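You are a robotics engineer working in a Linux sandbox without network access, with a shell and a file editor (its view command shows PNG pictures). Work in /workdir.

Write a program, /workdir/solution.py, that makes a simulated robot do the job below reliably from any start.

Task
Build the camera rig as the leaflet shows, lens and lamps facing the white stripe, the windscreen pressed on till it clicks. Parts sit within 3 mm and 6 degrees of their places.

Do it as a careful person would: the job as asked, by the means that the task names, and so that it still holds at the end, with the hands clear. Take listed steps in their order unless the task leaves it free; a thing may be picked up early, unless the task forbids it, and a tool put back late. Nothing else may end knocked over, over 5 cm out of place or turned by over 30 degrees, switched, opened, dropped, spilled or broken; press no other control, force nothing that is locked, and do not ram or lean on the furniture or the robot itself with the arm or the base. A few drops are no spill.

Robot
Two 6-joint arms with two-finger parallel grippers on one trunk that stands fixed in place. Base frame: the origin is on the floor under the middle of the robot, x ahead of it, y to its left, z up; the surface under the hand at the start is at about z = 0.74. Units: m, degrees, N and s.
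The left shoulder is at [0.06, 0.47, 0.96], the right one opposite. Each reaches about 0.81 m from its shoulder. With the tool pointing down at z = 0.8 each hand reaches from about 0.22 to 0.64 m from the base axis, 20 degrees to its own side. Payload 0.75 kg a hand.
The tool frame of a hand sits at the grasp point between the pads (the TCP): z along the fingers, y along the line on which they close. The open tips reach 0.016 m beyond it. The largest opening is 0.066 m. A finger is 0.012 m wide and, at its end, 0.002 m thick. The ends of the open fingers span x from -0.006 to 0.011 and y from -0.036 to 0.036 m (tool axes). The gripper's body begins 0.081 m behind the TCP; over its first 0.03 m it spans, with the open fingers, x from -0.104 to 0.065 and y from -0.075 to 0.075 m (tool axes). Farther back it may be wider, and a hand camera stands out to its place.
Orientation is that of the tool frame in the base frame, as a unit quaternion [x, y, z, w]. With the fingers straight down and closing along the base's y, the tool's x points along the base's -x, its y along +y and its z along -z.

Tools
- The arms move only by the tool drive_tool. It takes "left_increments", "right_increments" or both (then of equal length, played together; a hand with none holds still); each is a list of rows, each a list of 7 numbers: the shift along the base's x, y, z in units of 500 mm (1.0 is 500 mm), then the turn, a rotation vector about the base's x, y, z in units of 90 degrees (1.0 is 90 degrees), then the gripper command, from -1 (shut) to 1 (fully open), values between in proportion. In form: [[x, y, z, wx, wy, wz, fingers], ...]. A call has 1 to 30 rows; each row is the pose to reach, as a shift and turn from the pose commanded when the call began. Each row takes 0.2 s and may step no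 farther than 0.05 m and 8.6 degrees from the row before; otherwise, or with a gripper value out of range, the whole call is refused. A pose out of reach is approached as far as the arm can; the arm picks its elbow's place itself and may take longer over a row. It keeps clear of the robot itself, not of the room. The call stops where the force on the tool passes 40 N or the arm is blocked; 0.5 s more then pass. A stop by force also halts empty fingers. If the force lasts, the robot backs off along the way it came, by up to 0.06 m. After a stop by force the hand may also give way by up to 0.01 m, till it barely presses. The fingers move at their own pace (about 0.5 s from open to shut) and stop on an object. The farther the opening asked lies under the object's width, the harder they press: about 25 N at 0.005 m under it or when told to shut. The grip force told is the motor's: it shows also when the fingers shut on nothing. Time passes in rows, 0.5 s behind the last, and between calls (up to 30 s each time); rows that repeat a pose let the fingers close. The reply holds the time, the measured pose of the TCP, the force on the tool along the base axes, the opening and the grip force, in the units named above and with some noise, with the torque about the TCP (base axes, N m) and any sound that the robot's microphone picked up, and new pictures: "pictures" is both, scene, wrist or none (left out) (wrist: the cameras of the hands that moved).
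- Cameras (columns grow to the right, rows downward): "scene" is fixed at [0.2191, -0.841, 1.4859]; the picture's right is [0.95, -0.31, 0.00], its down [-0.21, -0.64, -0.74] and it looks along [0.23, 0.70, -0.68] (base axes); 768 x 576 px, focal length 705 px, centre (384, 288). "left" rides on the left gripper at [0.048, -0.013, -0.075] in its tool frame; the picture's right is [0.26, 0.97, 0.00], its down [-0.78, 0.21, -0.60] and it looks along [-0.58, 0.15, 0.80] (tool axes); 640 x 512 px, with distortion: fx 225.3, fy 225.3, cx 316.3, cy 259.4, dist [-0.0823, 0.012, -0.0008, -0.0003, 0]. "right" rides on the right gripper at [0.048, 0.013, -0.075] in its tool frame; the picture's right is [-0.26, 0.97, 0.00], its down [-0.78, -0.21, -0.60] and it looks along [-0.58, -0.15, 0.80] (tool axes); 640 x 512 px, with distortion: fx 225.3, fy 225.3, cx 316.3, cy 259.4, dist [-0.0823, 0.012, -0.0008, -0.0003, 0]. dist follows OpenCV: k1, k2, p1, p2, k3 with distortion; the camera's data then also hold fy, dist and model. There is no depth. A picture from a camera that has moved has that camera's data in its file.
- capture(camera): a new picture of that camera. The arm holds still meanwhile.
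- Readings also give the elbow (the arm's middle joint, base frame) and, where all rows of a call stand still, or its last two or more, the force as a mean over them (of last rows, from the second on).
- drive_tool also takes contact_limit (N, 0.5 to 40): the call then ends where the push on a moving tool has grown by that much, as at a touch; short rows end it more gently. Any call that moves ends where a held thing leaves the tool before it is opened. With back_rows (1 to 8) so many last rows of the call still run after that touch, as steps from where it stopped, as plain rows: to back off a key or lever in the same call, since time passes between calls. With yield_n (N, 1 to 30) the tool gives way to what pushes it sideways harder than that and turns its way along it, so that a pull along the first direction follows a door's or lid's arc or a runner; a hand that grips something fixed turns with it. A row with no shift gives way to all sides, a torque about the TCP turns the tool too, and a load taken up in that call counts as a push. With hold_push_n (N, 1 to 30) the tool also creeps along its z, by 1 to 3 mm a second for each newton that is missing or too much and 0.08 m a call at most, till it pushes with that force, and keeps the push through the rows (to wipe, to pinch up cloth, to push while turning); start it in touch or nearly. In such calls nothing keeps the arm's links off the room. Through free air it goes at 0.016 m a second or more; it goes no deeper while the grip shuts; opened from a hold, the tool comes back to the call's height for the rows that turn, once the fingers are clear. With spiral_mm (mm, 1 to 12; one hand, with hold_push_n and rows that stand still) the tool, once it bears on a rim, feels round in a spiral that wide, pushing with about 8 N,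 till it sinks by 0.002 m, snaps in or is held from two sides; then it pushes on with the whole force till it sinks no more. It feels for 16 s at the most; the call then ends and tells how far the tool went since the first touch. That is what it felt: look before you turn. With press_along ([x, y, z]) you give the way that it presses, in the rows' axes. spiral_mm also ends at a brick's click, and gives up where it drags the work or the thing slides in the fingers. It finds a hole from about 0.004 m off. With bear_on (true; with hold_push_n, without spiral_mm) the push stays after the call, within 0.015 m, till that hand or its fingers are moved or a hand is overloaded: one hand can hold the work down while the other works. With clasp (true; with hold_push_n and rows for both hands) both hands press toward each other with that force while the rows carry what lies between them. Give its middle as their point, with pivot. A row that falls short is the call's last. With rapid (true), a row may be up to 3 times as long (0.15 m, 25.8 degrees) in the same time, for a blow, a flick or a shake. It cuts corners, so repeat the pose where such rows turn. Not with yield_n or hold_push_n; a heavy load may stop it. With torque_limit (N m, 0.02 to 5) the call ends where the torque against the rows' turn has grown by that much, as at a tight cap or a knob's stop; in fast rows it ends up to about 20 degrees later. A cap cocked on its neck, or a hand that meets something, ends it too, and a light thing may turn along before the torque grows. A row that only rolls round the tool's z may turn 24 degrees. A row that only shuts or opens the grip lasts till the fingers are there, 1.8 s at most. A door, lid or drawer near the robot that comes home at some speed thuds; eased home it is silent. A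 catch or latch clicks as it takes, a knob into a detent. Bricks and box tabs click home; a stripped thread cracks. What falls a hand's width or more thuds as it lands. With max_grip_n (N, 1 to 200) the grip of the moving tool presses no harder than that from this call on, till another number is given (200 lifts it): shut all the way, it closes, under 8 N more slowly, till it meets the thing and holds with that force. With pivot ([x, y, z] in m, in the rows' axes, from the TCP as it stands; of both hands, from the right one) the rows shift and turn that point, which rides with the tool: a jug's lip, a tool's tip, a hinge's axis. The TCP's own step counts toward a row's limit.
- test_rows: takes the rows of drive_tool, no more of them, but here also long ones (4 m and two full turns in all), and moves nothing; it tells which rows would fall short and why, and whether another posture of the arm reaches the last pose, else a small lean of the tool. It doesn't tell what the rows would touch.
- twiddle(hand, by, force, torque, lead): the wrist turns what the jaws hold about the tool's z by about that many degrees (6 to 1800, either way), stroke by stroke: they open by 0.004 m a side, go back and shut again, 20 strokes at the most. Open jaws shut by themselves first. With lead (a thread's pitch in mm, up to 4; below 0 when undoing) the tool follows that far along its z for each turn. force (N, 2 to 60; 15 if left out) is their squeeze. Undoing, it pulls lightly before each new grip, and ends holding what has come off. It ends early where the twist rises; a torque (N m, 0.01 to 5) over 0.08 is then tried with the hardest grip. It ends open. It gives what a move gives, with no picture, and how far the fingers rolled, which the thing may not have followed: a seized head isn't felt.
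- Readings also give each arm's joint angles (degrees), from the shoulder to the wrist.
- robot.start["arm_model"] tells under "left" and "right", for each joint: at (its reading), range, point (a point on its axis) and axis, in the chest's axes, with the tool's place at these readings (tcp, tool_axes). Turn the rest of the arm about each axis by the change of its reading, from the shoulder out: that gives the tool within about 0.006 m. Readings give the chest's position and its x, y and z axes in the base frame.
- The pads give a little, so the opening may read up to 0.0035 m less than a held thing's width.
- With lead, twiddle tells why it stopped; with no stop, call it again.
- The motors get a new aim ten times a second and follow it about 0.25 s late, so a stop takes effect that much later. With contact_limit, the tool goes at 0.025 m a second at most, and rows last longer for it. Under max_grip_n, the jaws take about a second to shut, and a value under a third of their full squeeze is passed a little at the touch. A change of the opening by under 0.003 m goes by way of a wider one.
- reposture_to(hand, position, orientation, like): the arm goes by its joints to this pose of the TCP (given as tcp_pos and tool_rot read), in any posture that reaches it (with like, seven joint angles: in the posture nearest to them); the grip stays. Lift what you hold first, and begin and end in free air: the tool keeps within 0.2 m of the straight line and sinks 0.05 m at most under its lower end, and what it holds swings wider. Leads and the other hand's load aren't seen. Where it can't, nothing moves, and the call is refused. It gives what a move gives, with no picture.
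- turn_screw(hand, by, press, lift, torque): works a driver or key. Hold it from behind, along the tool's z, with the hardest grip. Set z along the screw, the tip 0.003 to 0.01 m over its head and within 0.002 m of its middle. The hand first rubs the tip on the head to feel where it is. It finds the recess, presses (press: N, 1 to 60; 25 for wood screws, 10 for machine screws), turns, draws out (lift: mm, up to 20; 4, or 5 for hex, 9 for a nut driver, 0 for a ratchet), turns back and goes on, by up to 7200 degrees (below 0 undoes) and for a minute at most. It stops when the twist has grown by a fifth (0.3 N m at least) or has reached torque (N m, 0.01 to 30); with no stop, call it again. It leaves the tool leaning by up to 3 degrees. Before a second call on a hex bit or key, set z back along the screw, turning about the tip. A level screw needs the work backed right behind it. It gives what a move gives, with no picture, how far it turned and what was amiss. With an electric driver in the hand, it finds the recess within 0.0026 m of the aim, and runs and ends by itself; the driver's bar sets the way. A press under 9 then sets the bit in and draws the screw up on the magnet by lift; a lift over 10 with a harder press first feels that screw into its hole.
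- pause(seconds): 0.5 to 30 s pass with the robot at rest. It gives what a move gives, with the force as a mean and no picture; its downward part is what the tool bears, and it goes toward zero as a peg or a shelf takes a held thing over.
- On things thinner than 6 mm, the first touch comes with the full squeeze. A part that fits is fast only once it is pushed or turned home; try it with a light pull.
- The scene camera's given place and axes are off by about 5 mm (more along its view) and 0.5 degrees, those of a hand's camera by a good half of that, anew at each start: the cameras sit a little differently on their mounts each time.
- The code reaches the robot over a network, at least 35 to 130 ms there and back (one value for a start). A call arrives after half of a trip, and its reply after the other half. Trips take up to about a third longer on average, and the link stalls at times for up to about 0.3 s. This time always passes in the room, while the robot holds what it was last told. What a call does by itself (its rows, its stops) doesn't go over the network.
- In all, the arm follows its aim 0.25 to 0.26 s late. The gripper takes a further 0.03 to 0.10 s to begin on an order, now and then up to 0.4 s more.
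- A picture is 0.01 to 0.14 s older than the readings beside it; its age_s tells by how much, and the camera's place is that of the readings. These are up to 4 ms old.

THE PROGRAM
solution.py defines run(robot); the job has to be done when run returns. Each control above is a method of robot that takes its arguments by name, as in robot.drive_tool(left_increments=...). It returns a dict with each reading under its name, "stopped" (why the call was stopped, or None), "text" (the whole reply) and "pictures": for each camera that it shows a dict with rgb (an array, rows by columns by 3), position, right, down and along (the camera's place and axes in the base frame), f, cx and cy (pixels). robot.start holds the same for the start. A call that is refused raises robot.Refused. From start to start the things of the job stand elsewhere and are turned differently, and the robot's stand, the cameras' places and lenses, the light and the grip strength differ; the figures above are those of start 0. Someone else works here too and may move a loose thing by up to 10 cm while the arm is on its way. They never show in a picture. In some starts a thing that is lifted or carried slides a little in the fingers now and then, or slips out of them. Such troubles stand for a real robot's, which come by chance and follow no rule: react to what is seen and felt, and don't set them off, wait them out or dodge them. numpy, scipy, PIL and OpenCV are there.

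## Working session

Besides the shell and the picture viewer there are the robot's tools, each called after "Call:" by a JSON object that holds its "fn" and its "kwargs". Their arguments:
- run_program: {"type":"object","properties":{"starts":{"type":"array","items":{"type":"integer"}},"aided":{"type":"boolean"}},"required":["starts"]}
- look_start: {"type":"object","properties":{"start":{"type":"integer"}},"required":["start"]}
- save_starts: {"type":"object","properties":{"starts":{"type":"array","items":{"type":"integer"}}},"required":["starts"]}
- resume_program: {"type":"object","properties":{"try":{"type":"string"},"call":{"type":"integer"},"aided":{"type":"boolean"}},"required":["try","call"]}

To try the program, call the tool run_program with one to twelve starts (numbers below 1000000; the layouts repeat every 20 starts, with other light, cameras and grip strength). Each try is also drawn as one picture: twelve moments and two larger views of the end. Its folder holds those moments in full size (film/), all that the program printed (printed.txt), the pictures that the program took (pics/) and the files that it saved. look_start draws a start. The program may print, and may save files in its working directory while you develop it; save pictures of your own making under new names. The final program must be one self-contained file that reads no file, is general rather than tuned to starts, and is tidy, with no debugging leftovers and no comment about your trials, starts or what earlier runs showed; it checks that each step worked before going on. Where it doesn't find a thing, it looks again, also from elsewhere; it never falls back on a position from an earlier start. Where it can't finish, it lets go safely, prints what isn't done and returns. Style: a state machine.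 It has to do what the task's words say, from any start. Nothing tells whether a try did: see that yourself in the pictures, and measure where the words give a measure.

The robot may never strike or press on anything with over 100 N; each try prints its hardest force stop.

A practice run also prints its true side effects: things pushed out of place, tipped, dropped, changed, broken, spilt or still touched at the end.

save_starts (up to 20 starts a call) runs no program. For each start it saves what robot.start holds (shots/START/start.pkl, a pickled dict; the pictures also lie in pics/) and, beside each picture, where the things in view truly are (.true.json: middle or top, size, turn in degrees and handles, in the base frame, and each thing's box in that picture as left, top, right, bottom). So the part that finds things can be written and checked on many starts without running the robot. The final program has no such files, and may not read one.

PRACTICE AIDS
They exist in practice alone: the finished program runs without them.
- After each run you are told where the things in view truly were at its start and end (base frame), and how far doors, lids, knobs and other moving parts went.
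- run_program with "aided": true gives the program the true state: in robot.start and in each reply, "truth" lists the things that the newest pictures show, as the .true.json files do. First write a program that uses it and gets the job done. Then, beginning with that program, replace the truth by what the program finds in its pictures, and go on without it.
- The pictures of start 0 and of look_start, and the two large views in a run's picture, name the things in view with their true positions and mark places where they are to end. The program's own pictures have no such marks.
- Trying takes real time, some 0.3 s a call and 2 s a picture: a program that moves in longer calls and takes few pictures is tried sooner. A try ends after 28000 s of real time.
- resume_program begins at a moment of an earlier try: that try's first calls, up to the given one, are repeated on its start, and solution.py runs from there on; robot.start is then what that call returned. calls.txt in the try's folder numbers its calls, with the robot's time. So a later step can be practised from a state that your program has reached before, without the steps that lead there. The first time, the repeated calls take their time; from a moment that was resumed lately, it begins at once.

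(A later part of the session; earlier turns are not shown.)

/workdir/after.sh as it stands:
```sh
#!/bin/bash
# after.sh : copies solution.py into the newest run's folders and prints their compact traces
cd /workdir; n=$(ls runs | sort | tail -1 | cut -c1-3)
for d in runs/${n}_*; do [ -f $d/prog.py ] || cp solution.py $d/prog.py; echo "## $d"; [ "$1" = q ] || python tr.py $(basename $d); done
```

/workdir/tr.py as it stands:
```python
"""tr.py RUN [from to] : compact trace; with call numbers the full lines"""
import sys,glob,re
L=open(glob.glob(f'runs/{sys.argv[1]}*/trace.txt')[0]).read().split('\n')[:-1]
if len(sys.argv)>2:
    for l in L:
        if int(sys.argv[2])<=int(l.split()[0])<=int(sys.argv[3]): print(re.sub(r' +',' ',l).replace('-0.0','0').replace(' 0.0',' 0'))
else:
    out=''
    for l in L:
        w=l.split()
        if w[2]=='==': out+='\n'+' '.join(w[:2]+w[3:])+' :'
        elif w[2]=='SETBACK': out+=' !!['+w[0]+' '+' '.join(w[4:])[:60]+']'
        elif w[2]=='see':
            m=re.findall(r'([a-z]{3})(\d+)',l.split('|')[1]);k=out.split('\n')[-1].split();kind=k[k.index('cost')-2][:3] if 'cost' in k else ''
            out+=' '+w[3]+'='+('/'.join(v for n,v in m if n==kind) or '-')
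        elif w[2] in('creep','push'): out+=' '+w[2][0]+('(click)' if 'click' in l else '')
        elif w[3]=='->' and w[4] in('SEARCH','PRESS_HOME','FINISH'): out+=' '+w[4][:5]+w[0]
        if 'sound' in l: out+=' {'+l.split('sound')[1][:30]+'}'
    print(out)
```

Call:
{"fn": "run_program", "kwargs": {"starts": [145,146,149,160,161,163,167,172,174,176,178,179], "aided": true}}

```text
start 145: the program ran to its end; ended at 743 s after 321 calls; force stops 0; side effects: none; picture: runs/020_start145/film.png
truly, at the start (base frame, m): rig base middle [0.429, 0.051, 0.751], turned 90.0 degrees; camera riser middle [0.368, 0.386, 0.758], turned -86.0 degrees; video camera middle [0.254, 0.061, 0.773], turned -6.0 degrees; blue battery middle [0.445, 0.29, 0.764], turned -127.0 degrees; memory drive middle [0.271, -0.229, 0.768], turned -88.0 degrees; microphone holder middle [0.534, 0.125, 0.757], turned -45.0 degrees; pencil microphone middle [0.424, 0.412, 0.772], turned -52.0 degrees; shutter remote middle [0.43, -0.161, 0.768], turned 75.0 degrees; lamp pole middle [0.29, 0.273, 0.788], turned -88.0 degrees; panel lamp middle [0.558, 0.297, 0.777], turned -35.0 degrees; amber filter middle [0.285, 0.362, 0.781], turned -88.0 degrees; blue battery middle [0.215, 0.147, 0.764], turned -81.0 degrees; lamp pole middle [0.342, -0.235, 0.788], turned -88.0 degrees; panel lamp middle [0.542, -0.078, 0.777], turned -89.0 degrees; amber filter middle [0.346, -0.325, 0.781], turned -88.0 degrees; blue battery middle [0.259, -0.047, 0.764], turned -66.0 degrees
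truly, at the end (base frame, m): rig base middle [0.429, 0.051, 0.751], turned 90.0 degrees; camera riser middle [0.429, 0.051, 0.772], turned -90.0 degrees; video camera middle [0.444, 0.052, 0.813], turned 89.0 degrees; blue battery middle [0.43, 0.087, 0.84], turned -91.0 degrees; microphone holder middle [0.43, 0.049, 0.853], turned -91.0 degrees; pencil microphone middle [0.43, 0.049, 0.885], turned -38.0 degrees; shutter remote middle [0.459, 0.136, 0.776], turned -90.0 degrees; lamp pole middle [0.429, 0.186, 0.788], turned 0.0 degrees; panel lamp middle [0.429, -0.084, 0.853], turned 89.0 degrees; amber filter middle [0.441, 0.186, 0.877], turned -91.0 degrees; blue battery middle [0.425, 0.187, 0.884], turned -91.0 degrees; lamp pole middle [0.429, -0.084, 0.788], turned 0.0 degrees; panel lamp middle [0.43, 0.186, 0.853], turned 89.0 degrees; amber filter middle [0.44, -0.085, 0.877], turned -91.0 degrees; blue battery middle [0.423, -0.084, 0.884], turned -91.0 degrees; green windscreen middle [0.43, 0.049, 0.913], turned 102.0 degrees
right lamp: the part has slid in the fingers
The rig is built.
clock 743 calls 321 real 1540 cpu 219 mem 296 {'remote': 1, 'windscreen': 1, 'left lamp': 1, 'right lamp': 2}

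start 146: the program ran to its end; ended at 739 s after 330 calls; force stops 0; side effects: none; picture: runs/020_start146/film.png
truly, at the start (base frame, m): rig base middle [0.506, 0.005, 0.751], turned -83.0 degrees; camera riser middle [0.341, 0.121, 0.758], turned 59.0 degrees; video camera middle [0.308, -0.045, 0.773], turned -159.0 degrees; blue battery middle [0.514, 0.449, 0.764], turned 176.0 degrees; memory drive middle [0.286, -0.209, 0.768], turned -97.0 degrees; microphone holder middle [0.237, -0.141, 0.757], turned 7.0 degrees; pencil microphone middle [0.254, 0.157, 0.772], turned -80.0 degrees; shutter remote middle [0.702, -0.293, 0.768], turned -142.0 degrees; lamp pole middle [0.395, 0.246, 0.788], turned -86.0 degrees; panel lamp middle [0.564, 0.288, 0.777], turned 162.0 degrees; amber filter middle [0.387, 0.335, 0.781], turned -86.0 degrees; blue battery middle [0.464, 0.334, 0.764], turned -28.0 degrees; lamp pole middle [0.355, -0.225, 0.788], turned -97.0 degrees; panel lamp middle [0.467, -0.282, 0.777], turned -5.0 degrees; amber filter middle [0.345, -0.314, 0.781], turned -97.0 degrees; blue battery middle [0.481, -0.342, 0.764], turned -61.0 degrees
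truly, at the end (base frame, m): rig base middle [0.506, 0.005, 0.751], turned -83.0 degrees; camera riser middle [0.506, 0.005, 0.772], turned -83.0 degrees; video camera middle [0.491, 0.003, 0.813], turned -82.0 degrees; blue battery middle [0.495, 0.14, 0.884], turned 97.0 degrees; memory drive middle [0.5, 0.045, 0.846], turned 98.0 degrees; microphone holder middle [0.505, 0.008, 0.853], turned -82.0 degrees; pencil microphone middle [0.505, 0.008, 0.885], turned 39.0 degrees; shutter remote middle [0.486, -0.083, 0.776], turned -83.0 degrees; lamp pole middle [0.49, 0.139, 0.788], turned -83.0 degrees; panel lamp middle [0.49, 0.14, 0.853], turned -83.0 degrees; amber filter middle [0.478, 0.139, 0.877], turned -83.0 degrees; blue battery middle [0.527, -0.128, 0.884], turned -84.0 degrees; lamp pole middle [0.522, -0.128, 0.788], turned -174.0 degrees; panel lamp middle [0.522, -0.129, 0.853], turned -84.0 degrees; amber filter middle [0.51, -0.129, 0.877], turned -84.0 degrees; blue battery middle [0.511, -0.03, 0.84], turned -82.0 degrees
left lamp: stopped in row 7 (left hand): the held thing left the tool;
right filter: stopped in row 9 (right hand): the held thing left the t
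The rig is built.
clock 738 calls 330 real 1509 cpu 196 mem 299 {'left lamp': 2, 'right battery': 1, 'right filter': 2}

start 149: the program ran to its end; ended at 636 s after 282 calls; force stops 0; side effects: none; picture: runs/020_start149/film.png
truly, at the start (base frame, m): rig base middle [0.482, 0.005, 0.751], turned -90.0 degrees; camera riser middle [0.335, 0.195, 0.758], turned -97.0 degrees; video camera middle [0.28, -0.029, 0.773], turned -84.0 degrees; blue battery middle [0.249, 0.166, 0.764], turned -148.0 degrees; memory drive middle [0.339, -0.235, 0.768], turned -88.0 degrees; microphone holder middle [0.249, -0.42, 0.757], turned 4.0 degrees; pencil microphone middle [0.534, 0.361, 0.772], turned -29.0 degrees; shutter remote middle [0.257, -0.248, 0.768], turned -13.0 degrees; lamp pole middle [0.44, 0.294, 0.788], turned -89.0 degrees; panel lamp middle [0.555, 0.245, 0.777], turned -63.0 degrees; amber filter middle [0.438, 0.384, 0.781], turned -89.0 degrees; blue battery middle [0.4, 0.215, 0.764], turned -80.0 degrees; lamp pole middle [0.41, -0.241, 0.788], turned -88.0 degrees; panel lamp middle [0.553, -0.322, 0.777], turned 82.0 degrees; amber filter middle [0.414, -0.331, 0.781], turned -88.0 degrees; blue battery middle [0.381, -0.452, 0.764], turned 59.0 degrees
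truly, at the end (base frame, m): rig base middle [0.482, 0.005, 0.751], turned -90.0 degrees; camera riser middle [0.482, 0.004, 0.772], turned 90.0 degrees; video camera middle [0.468, 0.004, 0.813], turned -90.0 degrees; blue battery middle [0.487, -0.13, 0.884], turned 91.0 degrees; memory drive middle [0.483, 0.044, 0.846], turned 91.0 degrees; microphone holder middle [0.483, 0.007, 0.853], turned -90.0 degrees; pencil microphone middle [0.483, 0.008, 0.885], turned -135.0 degrees; shutter remote middle [0.453, -0.08, 0.776], turned -90.0 degrees; lamp pole middle [0.482, 0.139, 0.788], turned -90.0 degrees; panel lamp middle [0.482, 0.14, 0.853], turned -89.0 degrees; amber filter middle [0.47, 0.14, 0.877], turned -89.0 degrees; blue battery middle [0.487, 0.14, 0.884], turned -89.0 degrees; lamp pole middle [0.483, -0.13, 0.788], turned -90.0 degrees; panel lamp middle [0.482, -0.131, 0.853], turned -89.0 degrees; amber filter middle [0.471, -0.131, 0.877], turned -89.0 degrees; blue battery middle [0.483, -0.032, 0.84], turned -90.0 degrees
The rig is built.
clock 636 calls 282 real 1332 cpu 171 mem 294 {}

start 160: the program ran to its end; ended at 680 s after 317 calls; force stops 0; side effects: none; picture: runs/020_start160/film.png
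truly, at the start (base frame, m): rig base middle [0.538, -0.055, 0.751], turned -88.0 degrees; camera riser middle [0.362, 0.074, 0.758], turned 164.0 degrees; video camera middle [0.385, -0.115, 0.773], turned 69.0 degrees; blue battery middle [0.311, 0.216, 0.764], turned -81.0 degrees; memory drive middle [0.335, -0.299, 0.768], turned -80.0 degrees; microphone holder middle [0.682, -0.337, 0.757], turned -114.0 degrees; pencil microphone middle [0.605, 0.206, 0.772], turned -59.0 degrees; shutter remote middle [0.703, -0.167, 0.768], turned 91.0 degrees; lamp pole middle [0.445, 0.19, 0.788], turned -90.0 degrees; panel lamp middle [0.34, 0.4, 0.777], turned 164.0 degrees; amber filter middle [0.444, 0.28, 0.781], turned -90.0 degrees; blue battery middle [0.645, 0.257, 0.764], turned 87.0 degrees; lamp pole middle [0.405, -0.294, 0.788], turned -80.0 degrees; panel lamp middle [0.486, -0.493, 0.777], turned -176.0 degrees; amber filter middle [0.422, -0.383, 0.781], turned -80.0 degrees; blue battery middle [0.528, -0.323, 0.764], turned -51.0 degrees
truly, at the end (base frame, m): rig base middle [0.538, -0.055, 0.751], turned -88.0 degrees; camera riser middle [0.538, -0.055, 0.772], turned 92.0 degrees; video camera middle [0.523, -0.056, 0.813], turned -87.0 degrees; memory drive middle [0.535, -0.015, 0.846], turned 93.0 degrees; microphone holder middle [0.537, -0.052, 0.853], turned 3.0 degrees; pencil microphone middle [0.537, -0.053, 0.885], turned -31.0 degrees; shutter remote middle [0.511, -0.14, 0.776], turned 91.0 degrees; lamp pole middle [0.534, 0.08, 0.788], turned -88.0 degrees; panel lamp middle [0.533, 0.08, 0.853], turned -88.0 degrees; amber filter middle [0.521, 0.08, 0.877], turned 92.0 degrees; blue battery middle [0.538, 0.081, 0.884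], turned 92.0 degrees; lamp pole middle [0.542, -0.189, 0.788], turned -88.0 degrees; panel lamp middle [0.542, -0.189, 0.853], turned -87.0 degrees; blue battery middle [0.54, -0.091, 0.84], turned -86.0 degrees; green windscreen middle [0.537, -0.053, 0.913], turned -121.0 degrees; parts block middle [0.375, -0.35, 0.749], turned -80.0 degrees
The rig is built.
clock 680 calls 317 real 1419 cpu 186 mem 301 {'right battery': 1}

start 161: the program ran to its end; ended at 1666 s after 570 calls; force stops 3, the hardest at 58 N; side effects: none; picture: runs/020_start161/film.png
truly, at the start (base frame, m): rig base middle [0.529, -0.022, 0.751], turned 95.0 degrees; camera riser middle [0.299, 0.099, 0.758], turned -165.0 degrees; video camera middle [0.344, -0.01, 0.773], turned -94.0 degrees; blue battery middle [0.257, 0.438, 0.764], turned -39.0 degrees; memory drive middle [0.285, -0.154, 0.768], turned -91.0 degrees; microphone holder middle [0.373, 0.091, 0.757], turned -179.0 degrees; pencil microphone middle [0.428, 0.243, 0.772], turned 138.0 degrees; shutter remote middle [0.47, -0.409, 0.768], turned -15.0 degrees; lamp pole middle [0.395, 0.29, 0.788], turned -90.0 degrees; panel lamp middle [0.609, 0.404, 0.777], turned -80.0 degrees; amber filter middle [0.394, 0.38, 0.781], turned -90.0 degrees; blue battery middle [0.511, 0.297, 0.764], turned -87.0 degrees; lamp pole middle [0.355, -0.163, 0.788], turned -91.0 degrees; panel lamp middle [0.641, -0.347, 0.777], turned 41.0 degrees; amber filter middle [0.355, -0.253, 0.781], turned -91.0 degrees; blue battery middle [0.535, -0.341, 0.764], turned -138.0 degrees
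truly, at the end (base frame, m): rig base middle [0.529, -0.022, 0.751], turned 95.0 degrees; camera riser middle [0.529, -0.022, 0.772], turned -85.0 degrees; video camera middle [0.545, -0.021, 0.813], turned 93.0 degrees; microphone holder middle [0.53, -0.025, 0.853], turned -177.0 degrees; pencil microphone middle [0.53, -0.025, 0.885], turned 36.0 degrees; lamp pole middle [0.517, 0.113, 0.788], turned 95.0 degrees; panel lamp middle [0.517, 0.113, 0.853], turned 95.0 degrees; blue battery middle [0.527, 0.013, 0.84], turned -86.0 degrees; lamp pole middle [0.541, -0.156, 0.788], turned -175.0 degrees; panel lamp middle [0.541, -0.156, 0.853], turned 96.0 degrees; amber filter middle [0.552, -0.155, 0.877], turned -84.0 degrees; blue battery middle [0.536, -0.156, 0.884], turned -84.0 degrees; green windscreen middle [0.53, -0.025, 0.913], turned 46.0 degrees; parts block middle [0.306, 0.334, 0.749], turned -90.0 degrees; parts block middle [0.316, -0.213, 0.749], turned -91.0 degrees
right battery: the part has slid in the fingers
right filter: the part has slid in the fingers
right filter: the part has slid in the fingers
right filter: the part isn't in its place
right filter: the part has slid in the fingers
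right filter: out of reach
right filter: the part isn't to be seen
right pole: the part has slipped out
right pole: stopped in row 2 (left hand): the force on the tool passed
right pole: stopped in row 3 (left hand): the force on the tool passed
right pole: stopped in row 2 (left hand): the force on the tool passed
right lamp: the part lies the other way round
right lamp: no way to take the part
right lamp: no way to take the part
right lamp: no way to take the part
right lamp: no way to take the part
right battery: no way to take the part
right battery: no way to take the part
right battery: no way to take the part
right battery: no way to take the part
right battery: no way to take the part
right battery: no way to take the part
right battery: no way to take the part
right battery: no way to take the part
Not done: right battery, right filter
clock 1666 calls 570 real 2900 cpu 548 mem 292 {'remote': 1, 'camera': 1, 'right pole': 10, 'right lamp': 11, 'right battery': 17, 'right filter': 14}

start 163: the program ran to its end; ended at 763 s after 355 calls; force stops 0; side effects: none; picture: runs/020_start163/film.png
truly, at the start (base frame, m): rig base middle [0.445, -0.056, 0.751], turned -103.0 degrees; camera riser middle [0.269, -0.004, 0.758], turned 101.0 degrees; video camera middle [0.249, -0.167, 0.773], turned -65.0 degrees; blue battery middle [0.523, 0.27, 0.764], turned -136.0 degrees; memory drive middle [0.259, -0.282, 0.768], turned -91.0 degrees; microphone holder middle [0.398, -0.268, 0.757], turned -72.0 degrees; pencil microphone middle [0.535, 0.174, 0.772], turned 120.0 degrees; shutter remote middle [0.422, -0.406, 0.768], turned -26.0 degrees; lamp pole middle [0.313, 0.184, 0.788], turned -97.0 degrees; panel lamp middle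 [0.283, 0.419, 0.777], turned -11.0 degrees; amber filter middle [0.323, 0.274, 0.781], turned -97.0 degrees; blue battery middle [0.434, 0.272, 0.764], turned -150.0 degrees; lamp pole middle [0.329, -0.291, 0.788], turned -91.0 degrees; panel lamp middle [0.532, -0.312, 0.777], turned -144.0 degrees; amber filter middle [0.329, -0.381, 0.781], turned -91.0 degrees; blue battery middle [0.355, -0.488, 0.764], turned 15.0 degrees
truly, at the end (base frame, m): rig base middle [0.445, -0.056, 0.751], turned -103.0 degrees; camera riser middle [0.445, -0.056, 0.772], turned 77.0 degrees; video camera middle [0.431, -0.053, 0.813], turned -102.0 degrees; blue battery middle [0.48, 0.074, 0.884], turned -103.0 degrees; memory drive middle [0.454, -0.017, 0.846], turned 78.0 degrees; microphone holder middle [0.446, -0.053, 0.853], turned -102.0 degrees; pencil microphone middle [0.445, -0.053, 0.885], turned 123.0 degrees; shutter remote middle [0.397, -0.132, 0.776], turned -103.0 degrees; lamp pole middle [0.475, 0.075, 0.788], turned -103.0 degrees; panel lamp middle [0.475, 0.075, 0.853], turned -103.0 degrees; amber filter middle [0.464, 0.078, 0.877], turned -103.0 degrees; blue battery middle [0.42, -0.188, 0.884], turned -103.0 degrees; lamp pole middle [0.414, -0.188, 0.788], turned -13.0 degrees; panel lamp middle [0.415, -0.188, 0.853], turned -103.0 degrees; amber filter middle [0.403, -0.184, 0.877], turned -103.0 degrees; blue battery middle [0.438, -0.091, 0.84], turned 78.0 degrees
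right pole: the part has slid in the fingers
right pole: the part has slid in the fingers
The rig is built.
clock 763 calls 355 real 1583 cpu 218 mem 293 {'riser': 1, 'right pole': 3, 'right battery': 1}

start 167: the program ran to its end; ended at 716 s after 332 calls; force stops 0; side effects: none; picture: runs/020_start167/film.png
truly, at the start (base frame, m): rig base middle [0.47, 0.05, 0.751], turned -90.0 degrees; camera riser middle [0.255, 0.04, 0.758], turned 101.0 degrees; video camera middle [0.341, 0.157, 0.773], turned -73.0 degrees; blue battery middle [0.572, 0.321, 0.764], turned 64.0 degrees; memory drive middle [0.264, -0.063, 0.768], turned -92.0 degrees; microphone holder middle [0.332, -0.272, 0.757], turned 123.0 degrees; pencil microphone middle [0.548, 0.265, 0.772], turned 24.0 degrees; shutter remote middle [0.538, -0.366, 0.768], turned 41.0 degrees; lamp pole middle [0.357, 0.314, 0.788], turned -82.0 degrees; panel lamp middle [0.622, 0.208, 0.777], turned 75.0 degrees; amber filter middle [0.343, 0.403, 0.781], turned -82.0 degrees; blue battery middle [0.523, 0.343, 0.764], turned -127.0 degrees; lamp pole middle [0.334, -0.074, 0.788], turned -92.0 degrees; panel lamp middle [0.599, 0.043, 0.777], turned -161.0 degrees; amber filter middle [0.332, -0.164, 0.781], turned -92.0 degrees; blue battery middle [0.373, -0.326, 0.764], turned -99.0 degrees
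truly, at the end (base frame, m): rig base middle [0.47, 0.05, 0.751], turned -90.0 degrees; camera riser middle [0.47, 0.05, 0.772], turned 90.0 degrees; video camera middle [0.455, 0.049, 0.813], turned -89.0 degrees; blue battery middle [0.475, 0.186, 0.884], turned 91.0 degrees; memory drive middle [0.469, 0.09, 0.846], turned -89.0 degrees; microphone holder middle [0.469, 0.052, 0.853], turned 91.0 degrees; pencil microphone middle [0.469, 0.052, 0.885], turned 3.0 degrees; shutter remote middle [0.44, -0.035, 0.776], turned 90.0 degrees; lamp pole middle [0.47, 0.185, 0.788], turned -89.0 degrees; panel lamp middle [0.47, 0.185, 0.853], turned -89.0 degrees; amber filter middle [0.458, 0.186, 0.877], turned -89.0 degrees; blue battery middle [0.47, 0.013, 0.84], turned 91.0 degrees; lamp pole middle [0.47, -0.085, 0.788], turned -180.0 degrees; panel lamp middle [0.47, -0.085, 0.853], turned -91.0 degrees; amber filter middle [0.459, -0.086, 0.877], turned -91.0 degrees; blue battery middle [0.476, -0.085, 0.884], turned -91.0 degrees
The rig is built.
clock 716 calls 332 real 1465 cpu 194 mem 296 {'riser': 2}

start 172: the program ran to its end; ended at 666 s after 290 calls; force stops 0; side effects: none; picture: runs/020_start172/film.png
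truly, at the start (base frame, m): rig base middle [0.536, -0.008, 0.751], turned -86.0 degrees; camera riser middle [0.32, 0.146, 0.758], turned 161.0 degrees; video camera middle [0.36, -0.022, 0.773], turned 1.0 degrees; blue battery middle [0.295, 0.256, 0.764], turned -114.0 degrees; memory drive middle [0.356, -0.269, 0.768], turned -91.0 degrees; microphone holder middle [0.401, 0.08, 0.757], turned -167.0 degrees; pencil microphone middle [0.641, 0.2, 0.772], turned -48.0 degrees; shutter remote middle [0.398, -0.454, 0.768], turned 148.0 degrees; lamp pole middle [0.437, 0.243, 0.788], turned -100.0 degrees; panel lamp middle [0.613, 0.322, 0.777], turned 82.0 degrees; amber filter middle [0.452, 0.332, 0.781], turned -100.0 degrees; blue battery middle [0.594, 0.237, 0.764], turned -158.0 degrees; lamp pole middle [0.426, -0.278, 0.788], turned -91.0 degrees; panel lamp middle [0.609, -0.431, 0.777], turned 54.0 degrees; amber filter middle [0.425, -0.368, 0.781], turned -91.0 degrees; blue battery middle [0.375, -0.162, 0.764], turned -132.0 degrees
truly, at the end (base frame, m): rig base middle [0.536, -0.008, 0.751], turned -86.0 degrees; camera riser middle [0.536, -0.008, 0.772], turned 94.0 degrees; video camera middle [0.521, -0.009, 0.813], turned -85.0 degrees; blue battery middle [0.551, -0.143, 0.884], turned 93.0 degrees; memory drive middle [0.533, 0.032, 0.846], turned -85.0 degrees; microphone holder middle [0.536, -0.005, 0.853], turned 95.0 degrees; pencil microphone middle [0.536, -0.005, 0.885], turned -88.0 degrees; shutter remote middle [0.512, -0.095, 0.776], turned 94.0 degrees; lamp pole middle [0.527, 0.126, 0.788], turned -86.0 degrees; panel lamp middle [0.527, 0.126, 0.853], turned -86.0 degrees; amber filter middle [0.515, 0.125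, 0.877], turned -86.0 degrees; blue battery middle [0.532, 0.127, 0.884], turned -86.0 degrees; lamp pole middle [0.545, -0.143, 0.788], turned -86.0 degrees; panel lamp middle [0.545, -0.143, 0.853], turned -86.0 degrees; amber filter middle [0.534, -0.143, 0.877], turned -86.0 degrees; blue battery middle [0.539, -0.043, 0.84], turned -85.0 degrees
The rig is built.
clock 666 calls 290 real 1420 cpu 197 mem 301 {'right battery': 1}

start 174: the program ran to its end; ended at 719 s after 354 calls; force stops 0; side effects: none; picture: runs/020_start174/film.png
truly, at the start (base frame, m): rig base middle [0.456, 0.036, 0.751], turned -91.0 degrees; camera riser middle [0.252, 0.173, 0.758], turned -112.0 degrees; video camera middle [0.27, 0.013, 0.773], turned 62.0 degrees; blue battery middle [0.46, 0.35, 0.764], turned -136.0 degrees; memory drive middle [0.242, -0.123, 0.768], turned -94.0 degrees; microphone holder middle [0.351, 0.15, 0.757], turned -45.0 degrees; pencil microphone middle [0.374, 0.254, 0.772], turned -4.0 degrees; shutter remote middle [0.309, -0.384, 0.768], turned 72.0 degrees; lamp pole middle [0.355, 0.344, 0.788], turned -91.0 degrees; panel lamp middle [0.454, 0.294, 0.777], turned 7.0 degrees; amber filter middle [0.355, 0.434, 0.781], turned -91.0 degrees; blue battery middle [0.432, 0.392, 0.764], turned 10.0 degrees; lamp pole middle [0.311, -0.137, 0.788], turned -94.0 degrees; panel lamp middle [0.423, -0.434, 0.777], turned -176.0 degrees; amber filter middle [0.305, -0.226, 0.781], turned -94.0 degrees; blue battery middle [0.529, -0.228, 0.764], turned 114.0 degrees
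truly, at the end (base frame, m): rig base middle [0.457, 0.036, 0.751], turned -91.0 degrees; camera riser middle [0.457, 0.036, 0.772], turned -91.0 degrees; video camera middle [0.442, 0.036, 0.813], turned -91.0 degrees; blue battery middle [0.465, 0.171, 0.884], turned -91.0 degrees; memory drive middle [0.459, 0.076, 0.846], turned -91.0 degrees; microphone holder middle [0.458, 0.039, 0.853], turned -91.0 degrees; pencil microphone middle [0.458, 0.039, 0.885], turned -79.0 degrees; shutter remote middle [0.424, -0.048, 0.776], turned 89.0 degrees; lamp pole middle [0.46, 0.171, 0.788], turned -91.0 degrees; panel lamp middle [0.46, 0.171, 0.853], turned -91.0 degrees; amber filter middle [0.448, 0.171, 0.877], turned -91.0 degrees; blue battery middle [0.459, -0.099, 0.884], turned -91.0 degrees; lamp pole middle [0.453, -0.099, 0.788], turned 179.0 degrees; panel lamp middle [0.453, -0.099, 0.853], turned -91.0 degrees; amber filter middle [0.442, -0.098, 0.877], turned -91.0 degrees; blue battery middle [0.457, 0.0, 0.84], turned 89.0 degrees
The rig is built.
clock 719 calls 354 real 1509 cpu 193 mem 303 {'right battery': 1}

start 176: the program ran to its end; ended at 633 s after 294 calls; force stops 0; side effects: none; picture: runs/020_start176/film.png
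truly, at the start (base frame, m): rig base middle [0.533, -0.054, 0.751], turned -89.0 degrees; camera riser middle [0.254, 0.026, 0.758], turned -89.0 degrees; video camera middle [0.371, -0.113, 0.773], turned -166.0 degrees; blue battery middle [0.366, 0.053, 0.764], turned -152.0 degrees; memory drive middle [0.325, -0.282, 0.768], turned -90.0 degrees; microphone holder middle [0.355, -0.018, 0.757], turned -144.0 degrees; pencil microphone middle [0.32, 0.038, 0.772], turned 13.0 degrees; shutter remote middle [0.249, -0.171, 0.768], turned -155.0 degrees; lamp pole middle [0.39, 0.223, 0.788], turned -98.0 degrees; panel lamp middle [0.573, 0.251, 0.777], turned -114.0 degrees; amber filter middle [0.401, 0.312, 0.781], turned -98.0 degrees; blue battery middle [0.317, 0.126, 0.764], turned -22.0 degrees; lamp pole middle [0.395, -0.29, 0.788], turned -90.0 degrees; panel lamp middle [0.457, -0.492, 0.777], turned 166.0 degrees; amber filter middle [0.396, -0.38, 0.781], turned -90.0 degrees; blue battery middle [0.536, -0.262, 0.764], turned -149.0 degrees
truly, at the end (base frame, m): rig base middle [0.533, -0.054, 0.751], turned -89.0 degrees; camera riser middle [0.533, -0.054, 0.772], turned -88.0 degrees; video camera middle [0.518, -0.055, 0.813], turned -88.0 degrees; memory drive middle [0.532, -0.015, 0.846], turned 92.0 degrees; microphone holder middle [0.533, -0.052, 0.853], turned -178.0 degrees; pencil microphone middle [0.533, -0.052, 0.885], turned 25.0 degrees; shutter remote middle [0.505, -0.14, 0.776], turned 91.0 degrees; lamp pole middle [0.53, 0.081, 0.788], turned 1.0 degrees; panel lamp middle [0.53, 0.081, 0.853], turned -89.0 degrees; amber filter middle [0.518, 0.081, 0.877], turned 91.0 degrees; blue battery middle [0.535, 0.081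, 0.884], turned 91.0 degrees; lamp pole middle [0.536, -0.189, 0.788], turned -89.0 degrees; panel lamp middle [0.536, -0.189, 0.853], turned -89.0 degrees; blue battery middle [0.535, -0.091, 0.84], turned -88.0 degrees; green windscreen middle [0.533, -0.052, 0.913], turned 41.0 degrees; parts block middle [0.355, -0.341, 0.749], turned -90.0 degrees
The rig is built.
clock 633 calls 294 real 1354 cpu 181 mem 291 {}

start 178: the program ran to its end; ended at 746 s after 330 calls; force stops 0; side effects: none; picture: runs/020_start178/film.png
truly, at the start (base frame, m): rig base middle [0.47, 0.0, 0.751], turned -90.0 degrees; camera riser middle [0.355, -0.044, 0.758], turned -101.0 degrees; video camera middle [0.272, -0.122, 0.773], turned -90.0 degrees; blue battery middle [0.503, 0.349, 0.764], turned -37.0 degrees; memory drive middle [0.336, -0.228, 0.768], turned -95.0 degrees; microphone holder middle [0.25, 0.001, 0.757], turned -128.0 degrees; pencil microphone middle [0.608, 0.151, 0.772], turned 169.0 degrees; shutter remote middle [0.253, -0.26, 0.768], turned -162.0 degrees; lamp pole middle [0.336, 0.219, 0.788], turned -103.0 degrees; panel lamp middle [0.617, 0.378, 0.777], turned 159.0 degrees; amber filter middle [0.355, 0.307, 0.781], turned -103.0 degrees; blue battery middle [0.448, 0.306, 0.764], turned -76.0 degrees; lamp pole middle [0.405, -0.242, 0.788], turned -95.0 degrees; panel lamp middle [0.552, -0.452, 0.777], turned -145.0 degrees; amber filter middle [0.398, -0.332, 0.781], turned -95.0 degrees; blue battery middle [0.493, -0.211, 0.756], turned -1.0 degrees
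truly, at the end (base frame, m): rig base middle [0.47, 0.0, 0.751], turned -90.0 degrees; camera riser middle [0.47, 0.0, 0.772], turned -90.0 degrees; video camera middle [0.456, 0.0, 0.813], turned -90.0 degrees; blue battery middle [0.475, 0.135, 0.884], turned -89.0 degrees; memory drive middle [0.471, 0.04, 0.846], turned 90.0 degrees; microphone holder middle [0.471, 0.003, 0.853], turned 180.0 degrees; pencil microphone middle [0.471, 0.003, 0.885], turned 148.0 degrees; shutter remote middle [0.44, -0.085, 0.776], turned -90.0 degrees; lamp pole middle [0.47, 0.135, 0.788], turned -90.0 degrees; panel lamp middle [0.47, 0.135, 0.853], turned -89.0 degrees; amber filter middle [0.458, 0.135, 0.877], turned -89.0 degrees; blue battery middle [0.47, -0.036, 0.84], turned -90.0 degrees; lamp pole middle [0.47, -0.135, 0.788], turned -90.0 degrees; panel lamp middle [0.47, -0.135, 0.853], turned -90.0 degrees; amber filter middle [0.459, -0.135, 0.877], turned -90.0 degrees; blue battery middle [0.476, -0.135, 0.884], turned -90.0 degrees
left filter: the part has slid in the fingers
The rig is built.
clock 746 calls 330 real 1526 cpu 197 mem 292 {'remote': 1, 'right battery': 1, 'left filter': 1}

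start 179: the program ran to its end; ended at 804 s after 345 calls; force stops 0; side effects: none; picture: runs/020_start179/film.png
truly, at the start (base frame, m): rig base middle [0.52, 0.0, 0.751], turned -90.0 degrees; camera riser middle [0.42, -0.014, 0.758], turned -84.0 degrees; video camera middle [0.345, -0.029, 0.773], turned -94.0 degrees; blue battery middle [0.451, 0.244, 0.764], turned 136.0 degrees; memory drive middle [0.37, -0.22, 0.768], turned -89.0 degrees; microphone holder middle [0.501, -0.226, 0.757], turned -87.0 degrees; pencil microphone middle [0.398, 0.119, 0.772], turned 80.0 degrees; shutter remote middle [0.619, -0.064, 0.768], turned -83.0 degrees; lamp pole middle [0.402, 0.244, 0.788], turned -108.0 degrees; panel lamp middle [0.679, 0.393, 0.777], turned 25.0 degrees; amber filter middle [0.429, 0.33, 0.781], turned -108.0 degrees; blue battery middle [0.352, 0.069, 0.764], turned -6.0 degrees; lamp pole middle [0.44, -0.227, 0.788], turned -89.0 degrees; panel lamp middle [0.612, -0.346, 0.777], turned 27.0 degrees; amber filter middle [0.442, -0.317, 0.781], turned -89.0 degrees; blue battery middle [0.282, -0.052, 0.764], turned 89.0 degrees
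truly, at the end (base frame, m): rig base middle [0.52, 0.0, 0.751], turned -90.0 degrees; camera riser middle [0.52, 0.0, 0.772], turned 90.0 degrees; video camera middle [0.505, 0.0, 0.813], turned -90.0 degrees; blue battery middle [0.525, 0.135, 0.884], turned -89.0 degrees; memory drive middle [0.52, 0.04, 0.846], turned 90.0 degrees; microphone holder middle [0.52, 0.003, 0.853], turned 90.0 degrees; pencil microphone middle [0.52, 0.003, 0.885], turned 127.0 degrees; shutter remote middle [0.49, -0.085, 0.776], turned -90.0 degrees; lamp pole middle [0.52, 0.135, 0.788], turned -90.0 degrees; panel lamp middle [0.52, 0.135, 0.853], turned -90.0 degrees; amber filter middle [0.508, 0.135, 0.877], turned -90.0 degrees; blue battery middle [0.525, -0.136, 0.884], turned 90.0 degrees; lamp pole middle [0.52, -0.135, 0.788], turned -90.0 degrees; panel lamp middle [0.52, -0.135, 0.853], turned -90.0 degrees; amber filter middle [0.508, -0.135, 0.877], turned -90.0 degrees; blue battery middle [0.52, -0.036, 0.84], turned -90.0 degrees
camera: stopped in row 7 (right hand): the held thing left the tool; t
camera: the part lies the other way round
camera battery: stopped in row 7 (right hand): the held thing left the
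The rig is built.
clock 804 calls 345 real 1584 cpu 223 mem 300 {'riser': 1, 'camera': 3, 'camera battery': 2, 'right battery': 1}
```

```bash
cd /workdir && ./after.sh q && cp -r src src_020 && wc -l src/*
```

```text
## runs/020_start145
## runs/020_start146
## runs/020_start149
## runs/020_start160
## runs/020_start161
## runs/020_start163
## runs/020_start167
## runs/020_start172
## runs/020_start174
## runs/020_start176
## runs/020_start178
## runs/020_start179
run 017: 12 parallel starts -> OOM (4 GB sandbox); use <=6 starts a call. 104,109,112,114,116,119 built
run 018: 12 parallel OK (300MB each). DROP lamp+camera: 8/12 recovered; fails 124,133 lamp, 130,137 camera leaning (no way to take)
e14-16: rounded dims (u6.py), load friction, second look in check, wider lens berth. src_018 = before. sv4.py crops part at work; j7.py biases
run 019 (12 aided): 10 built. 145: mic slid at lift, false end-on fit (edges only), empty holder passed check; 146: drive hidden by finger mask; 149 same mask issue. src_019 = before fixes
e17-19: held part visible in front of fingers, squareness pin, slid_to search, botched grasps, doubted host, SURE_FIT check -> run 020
   194 src/a_geometry.py
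   313 src/b_shapes.py
   219 src/c_view.py
   175 src/d_belief.py
   198 src/e_world.py
   364 src/f_finder.py
   431 src/g_planner.py
   162 src/h_arms.py
   582 src/i_job.py
  2638 total
```

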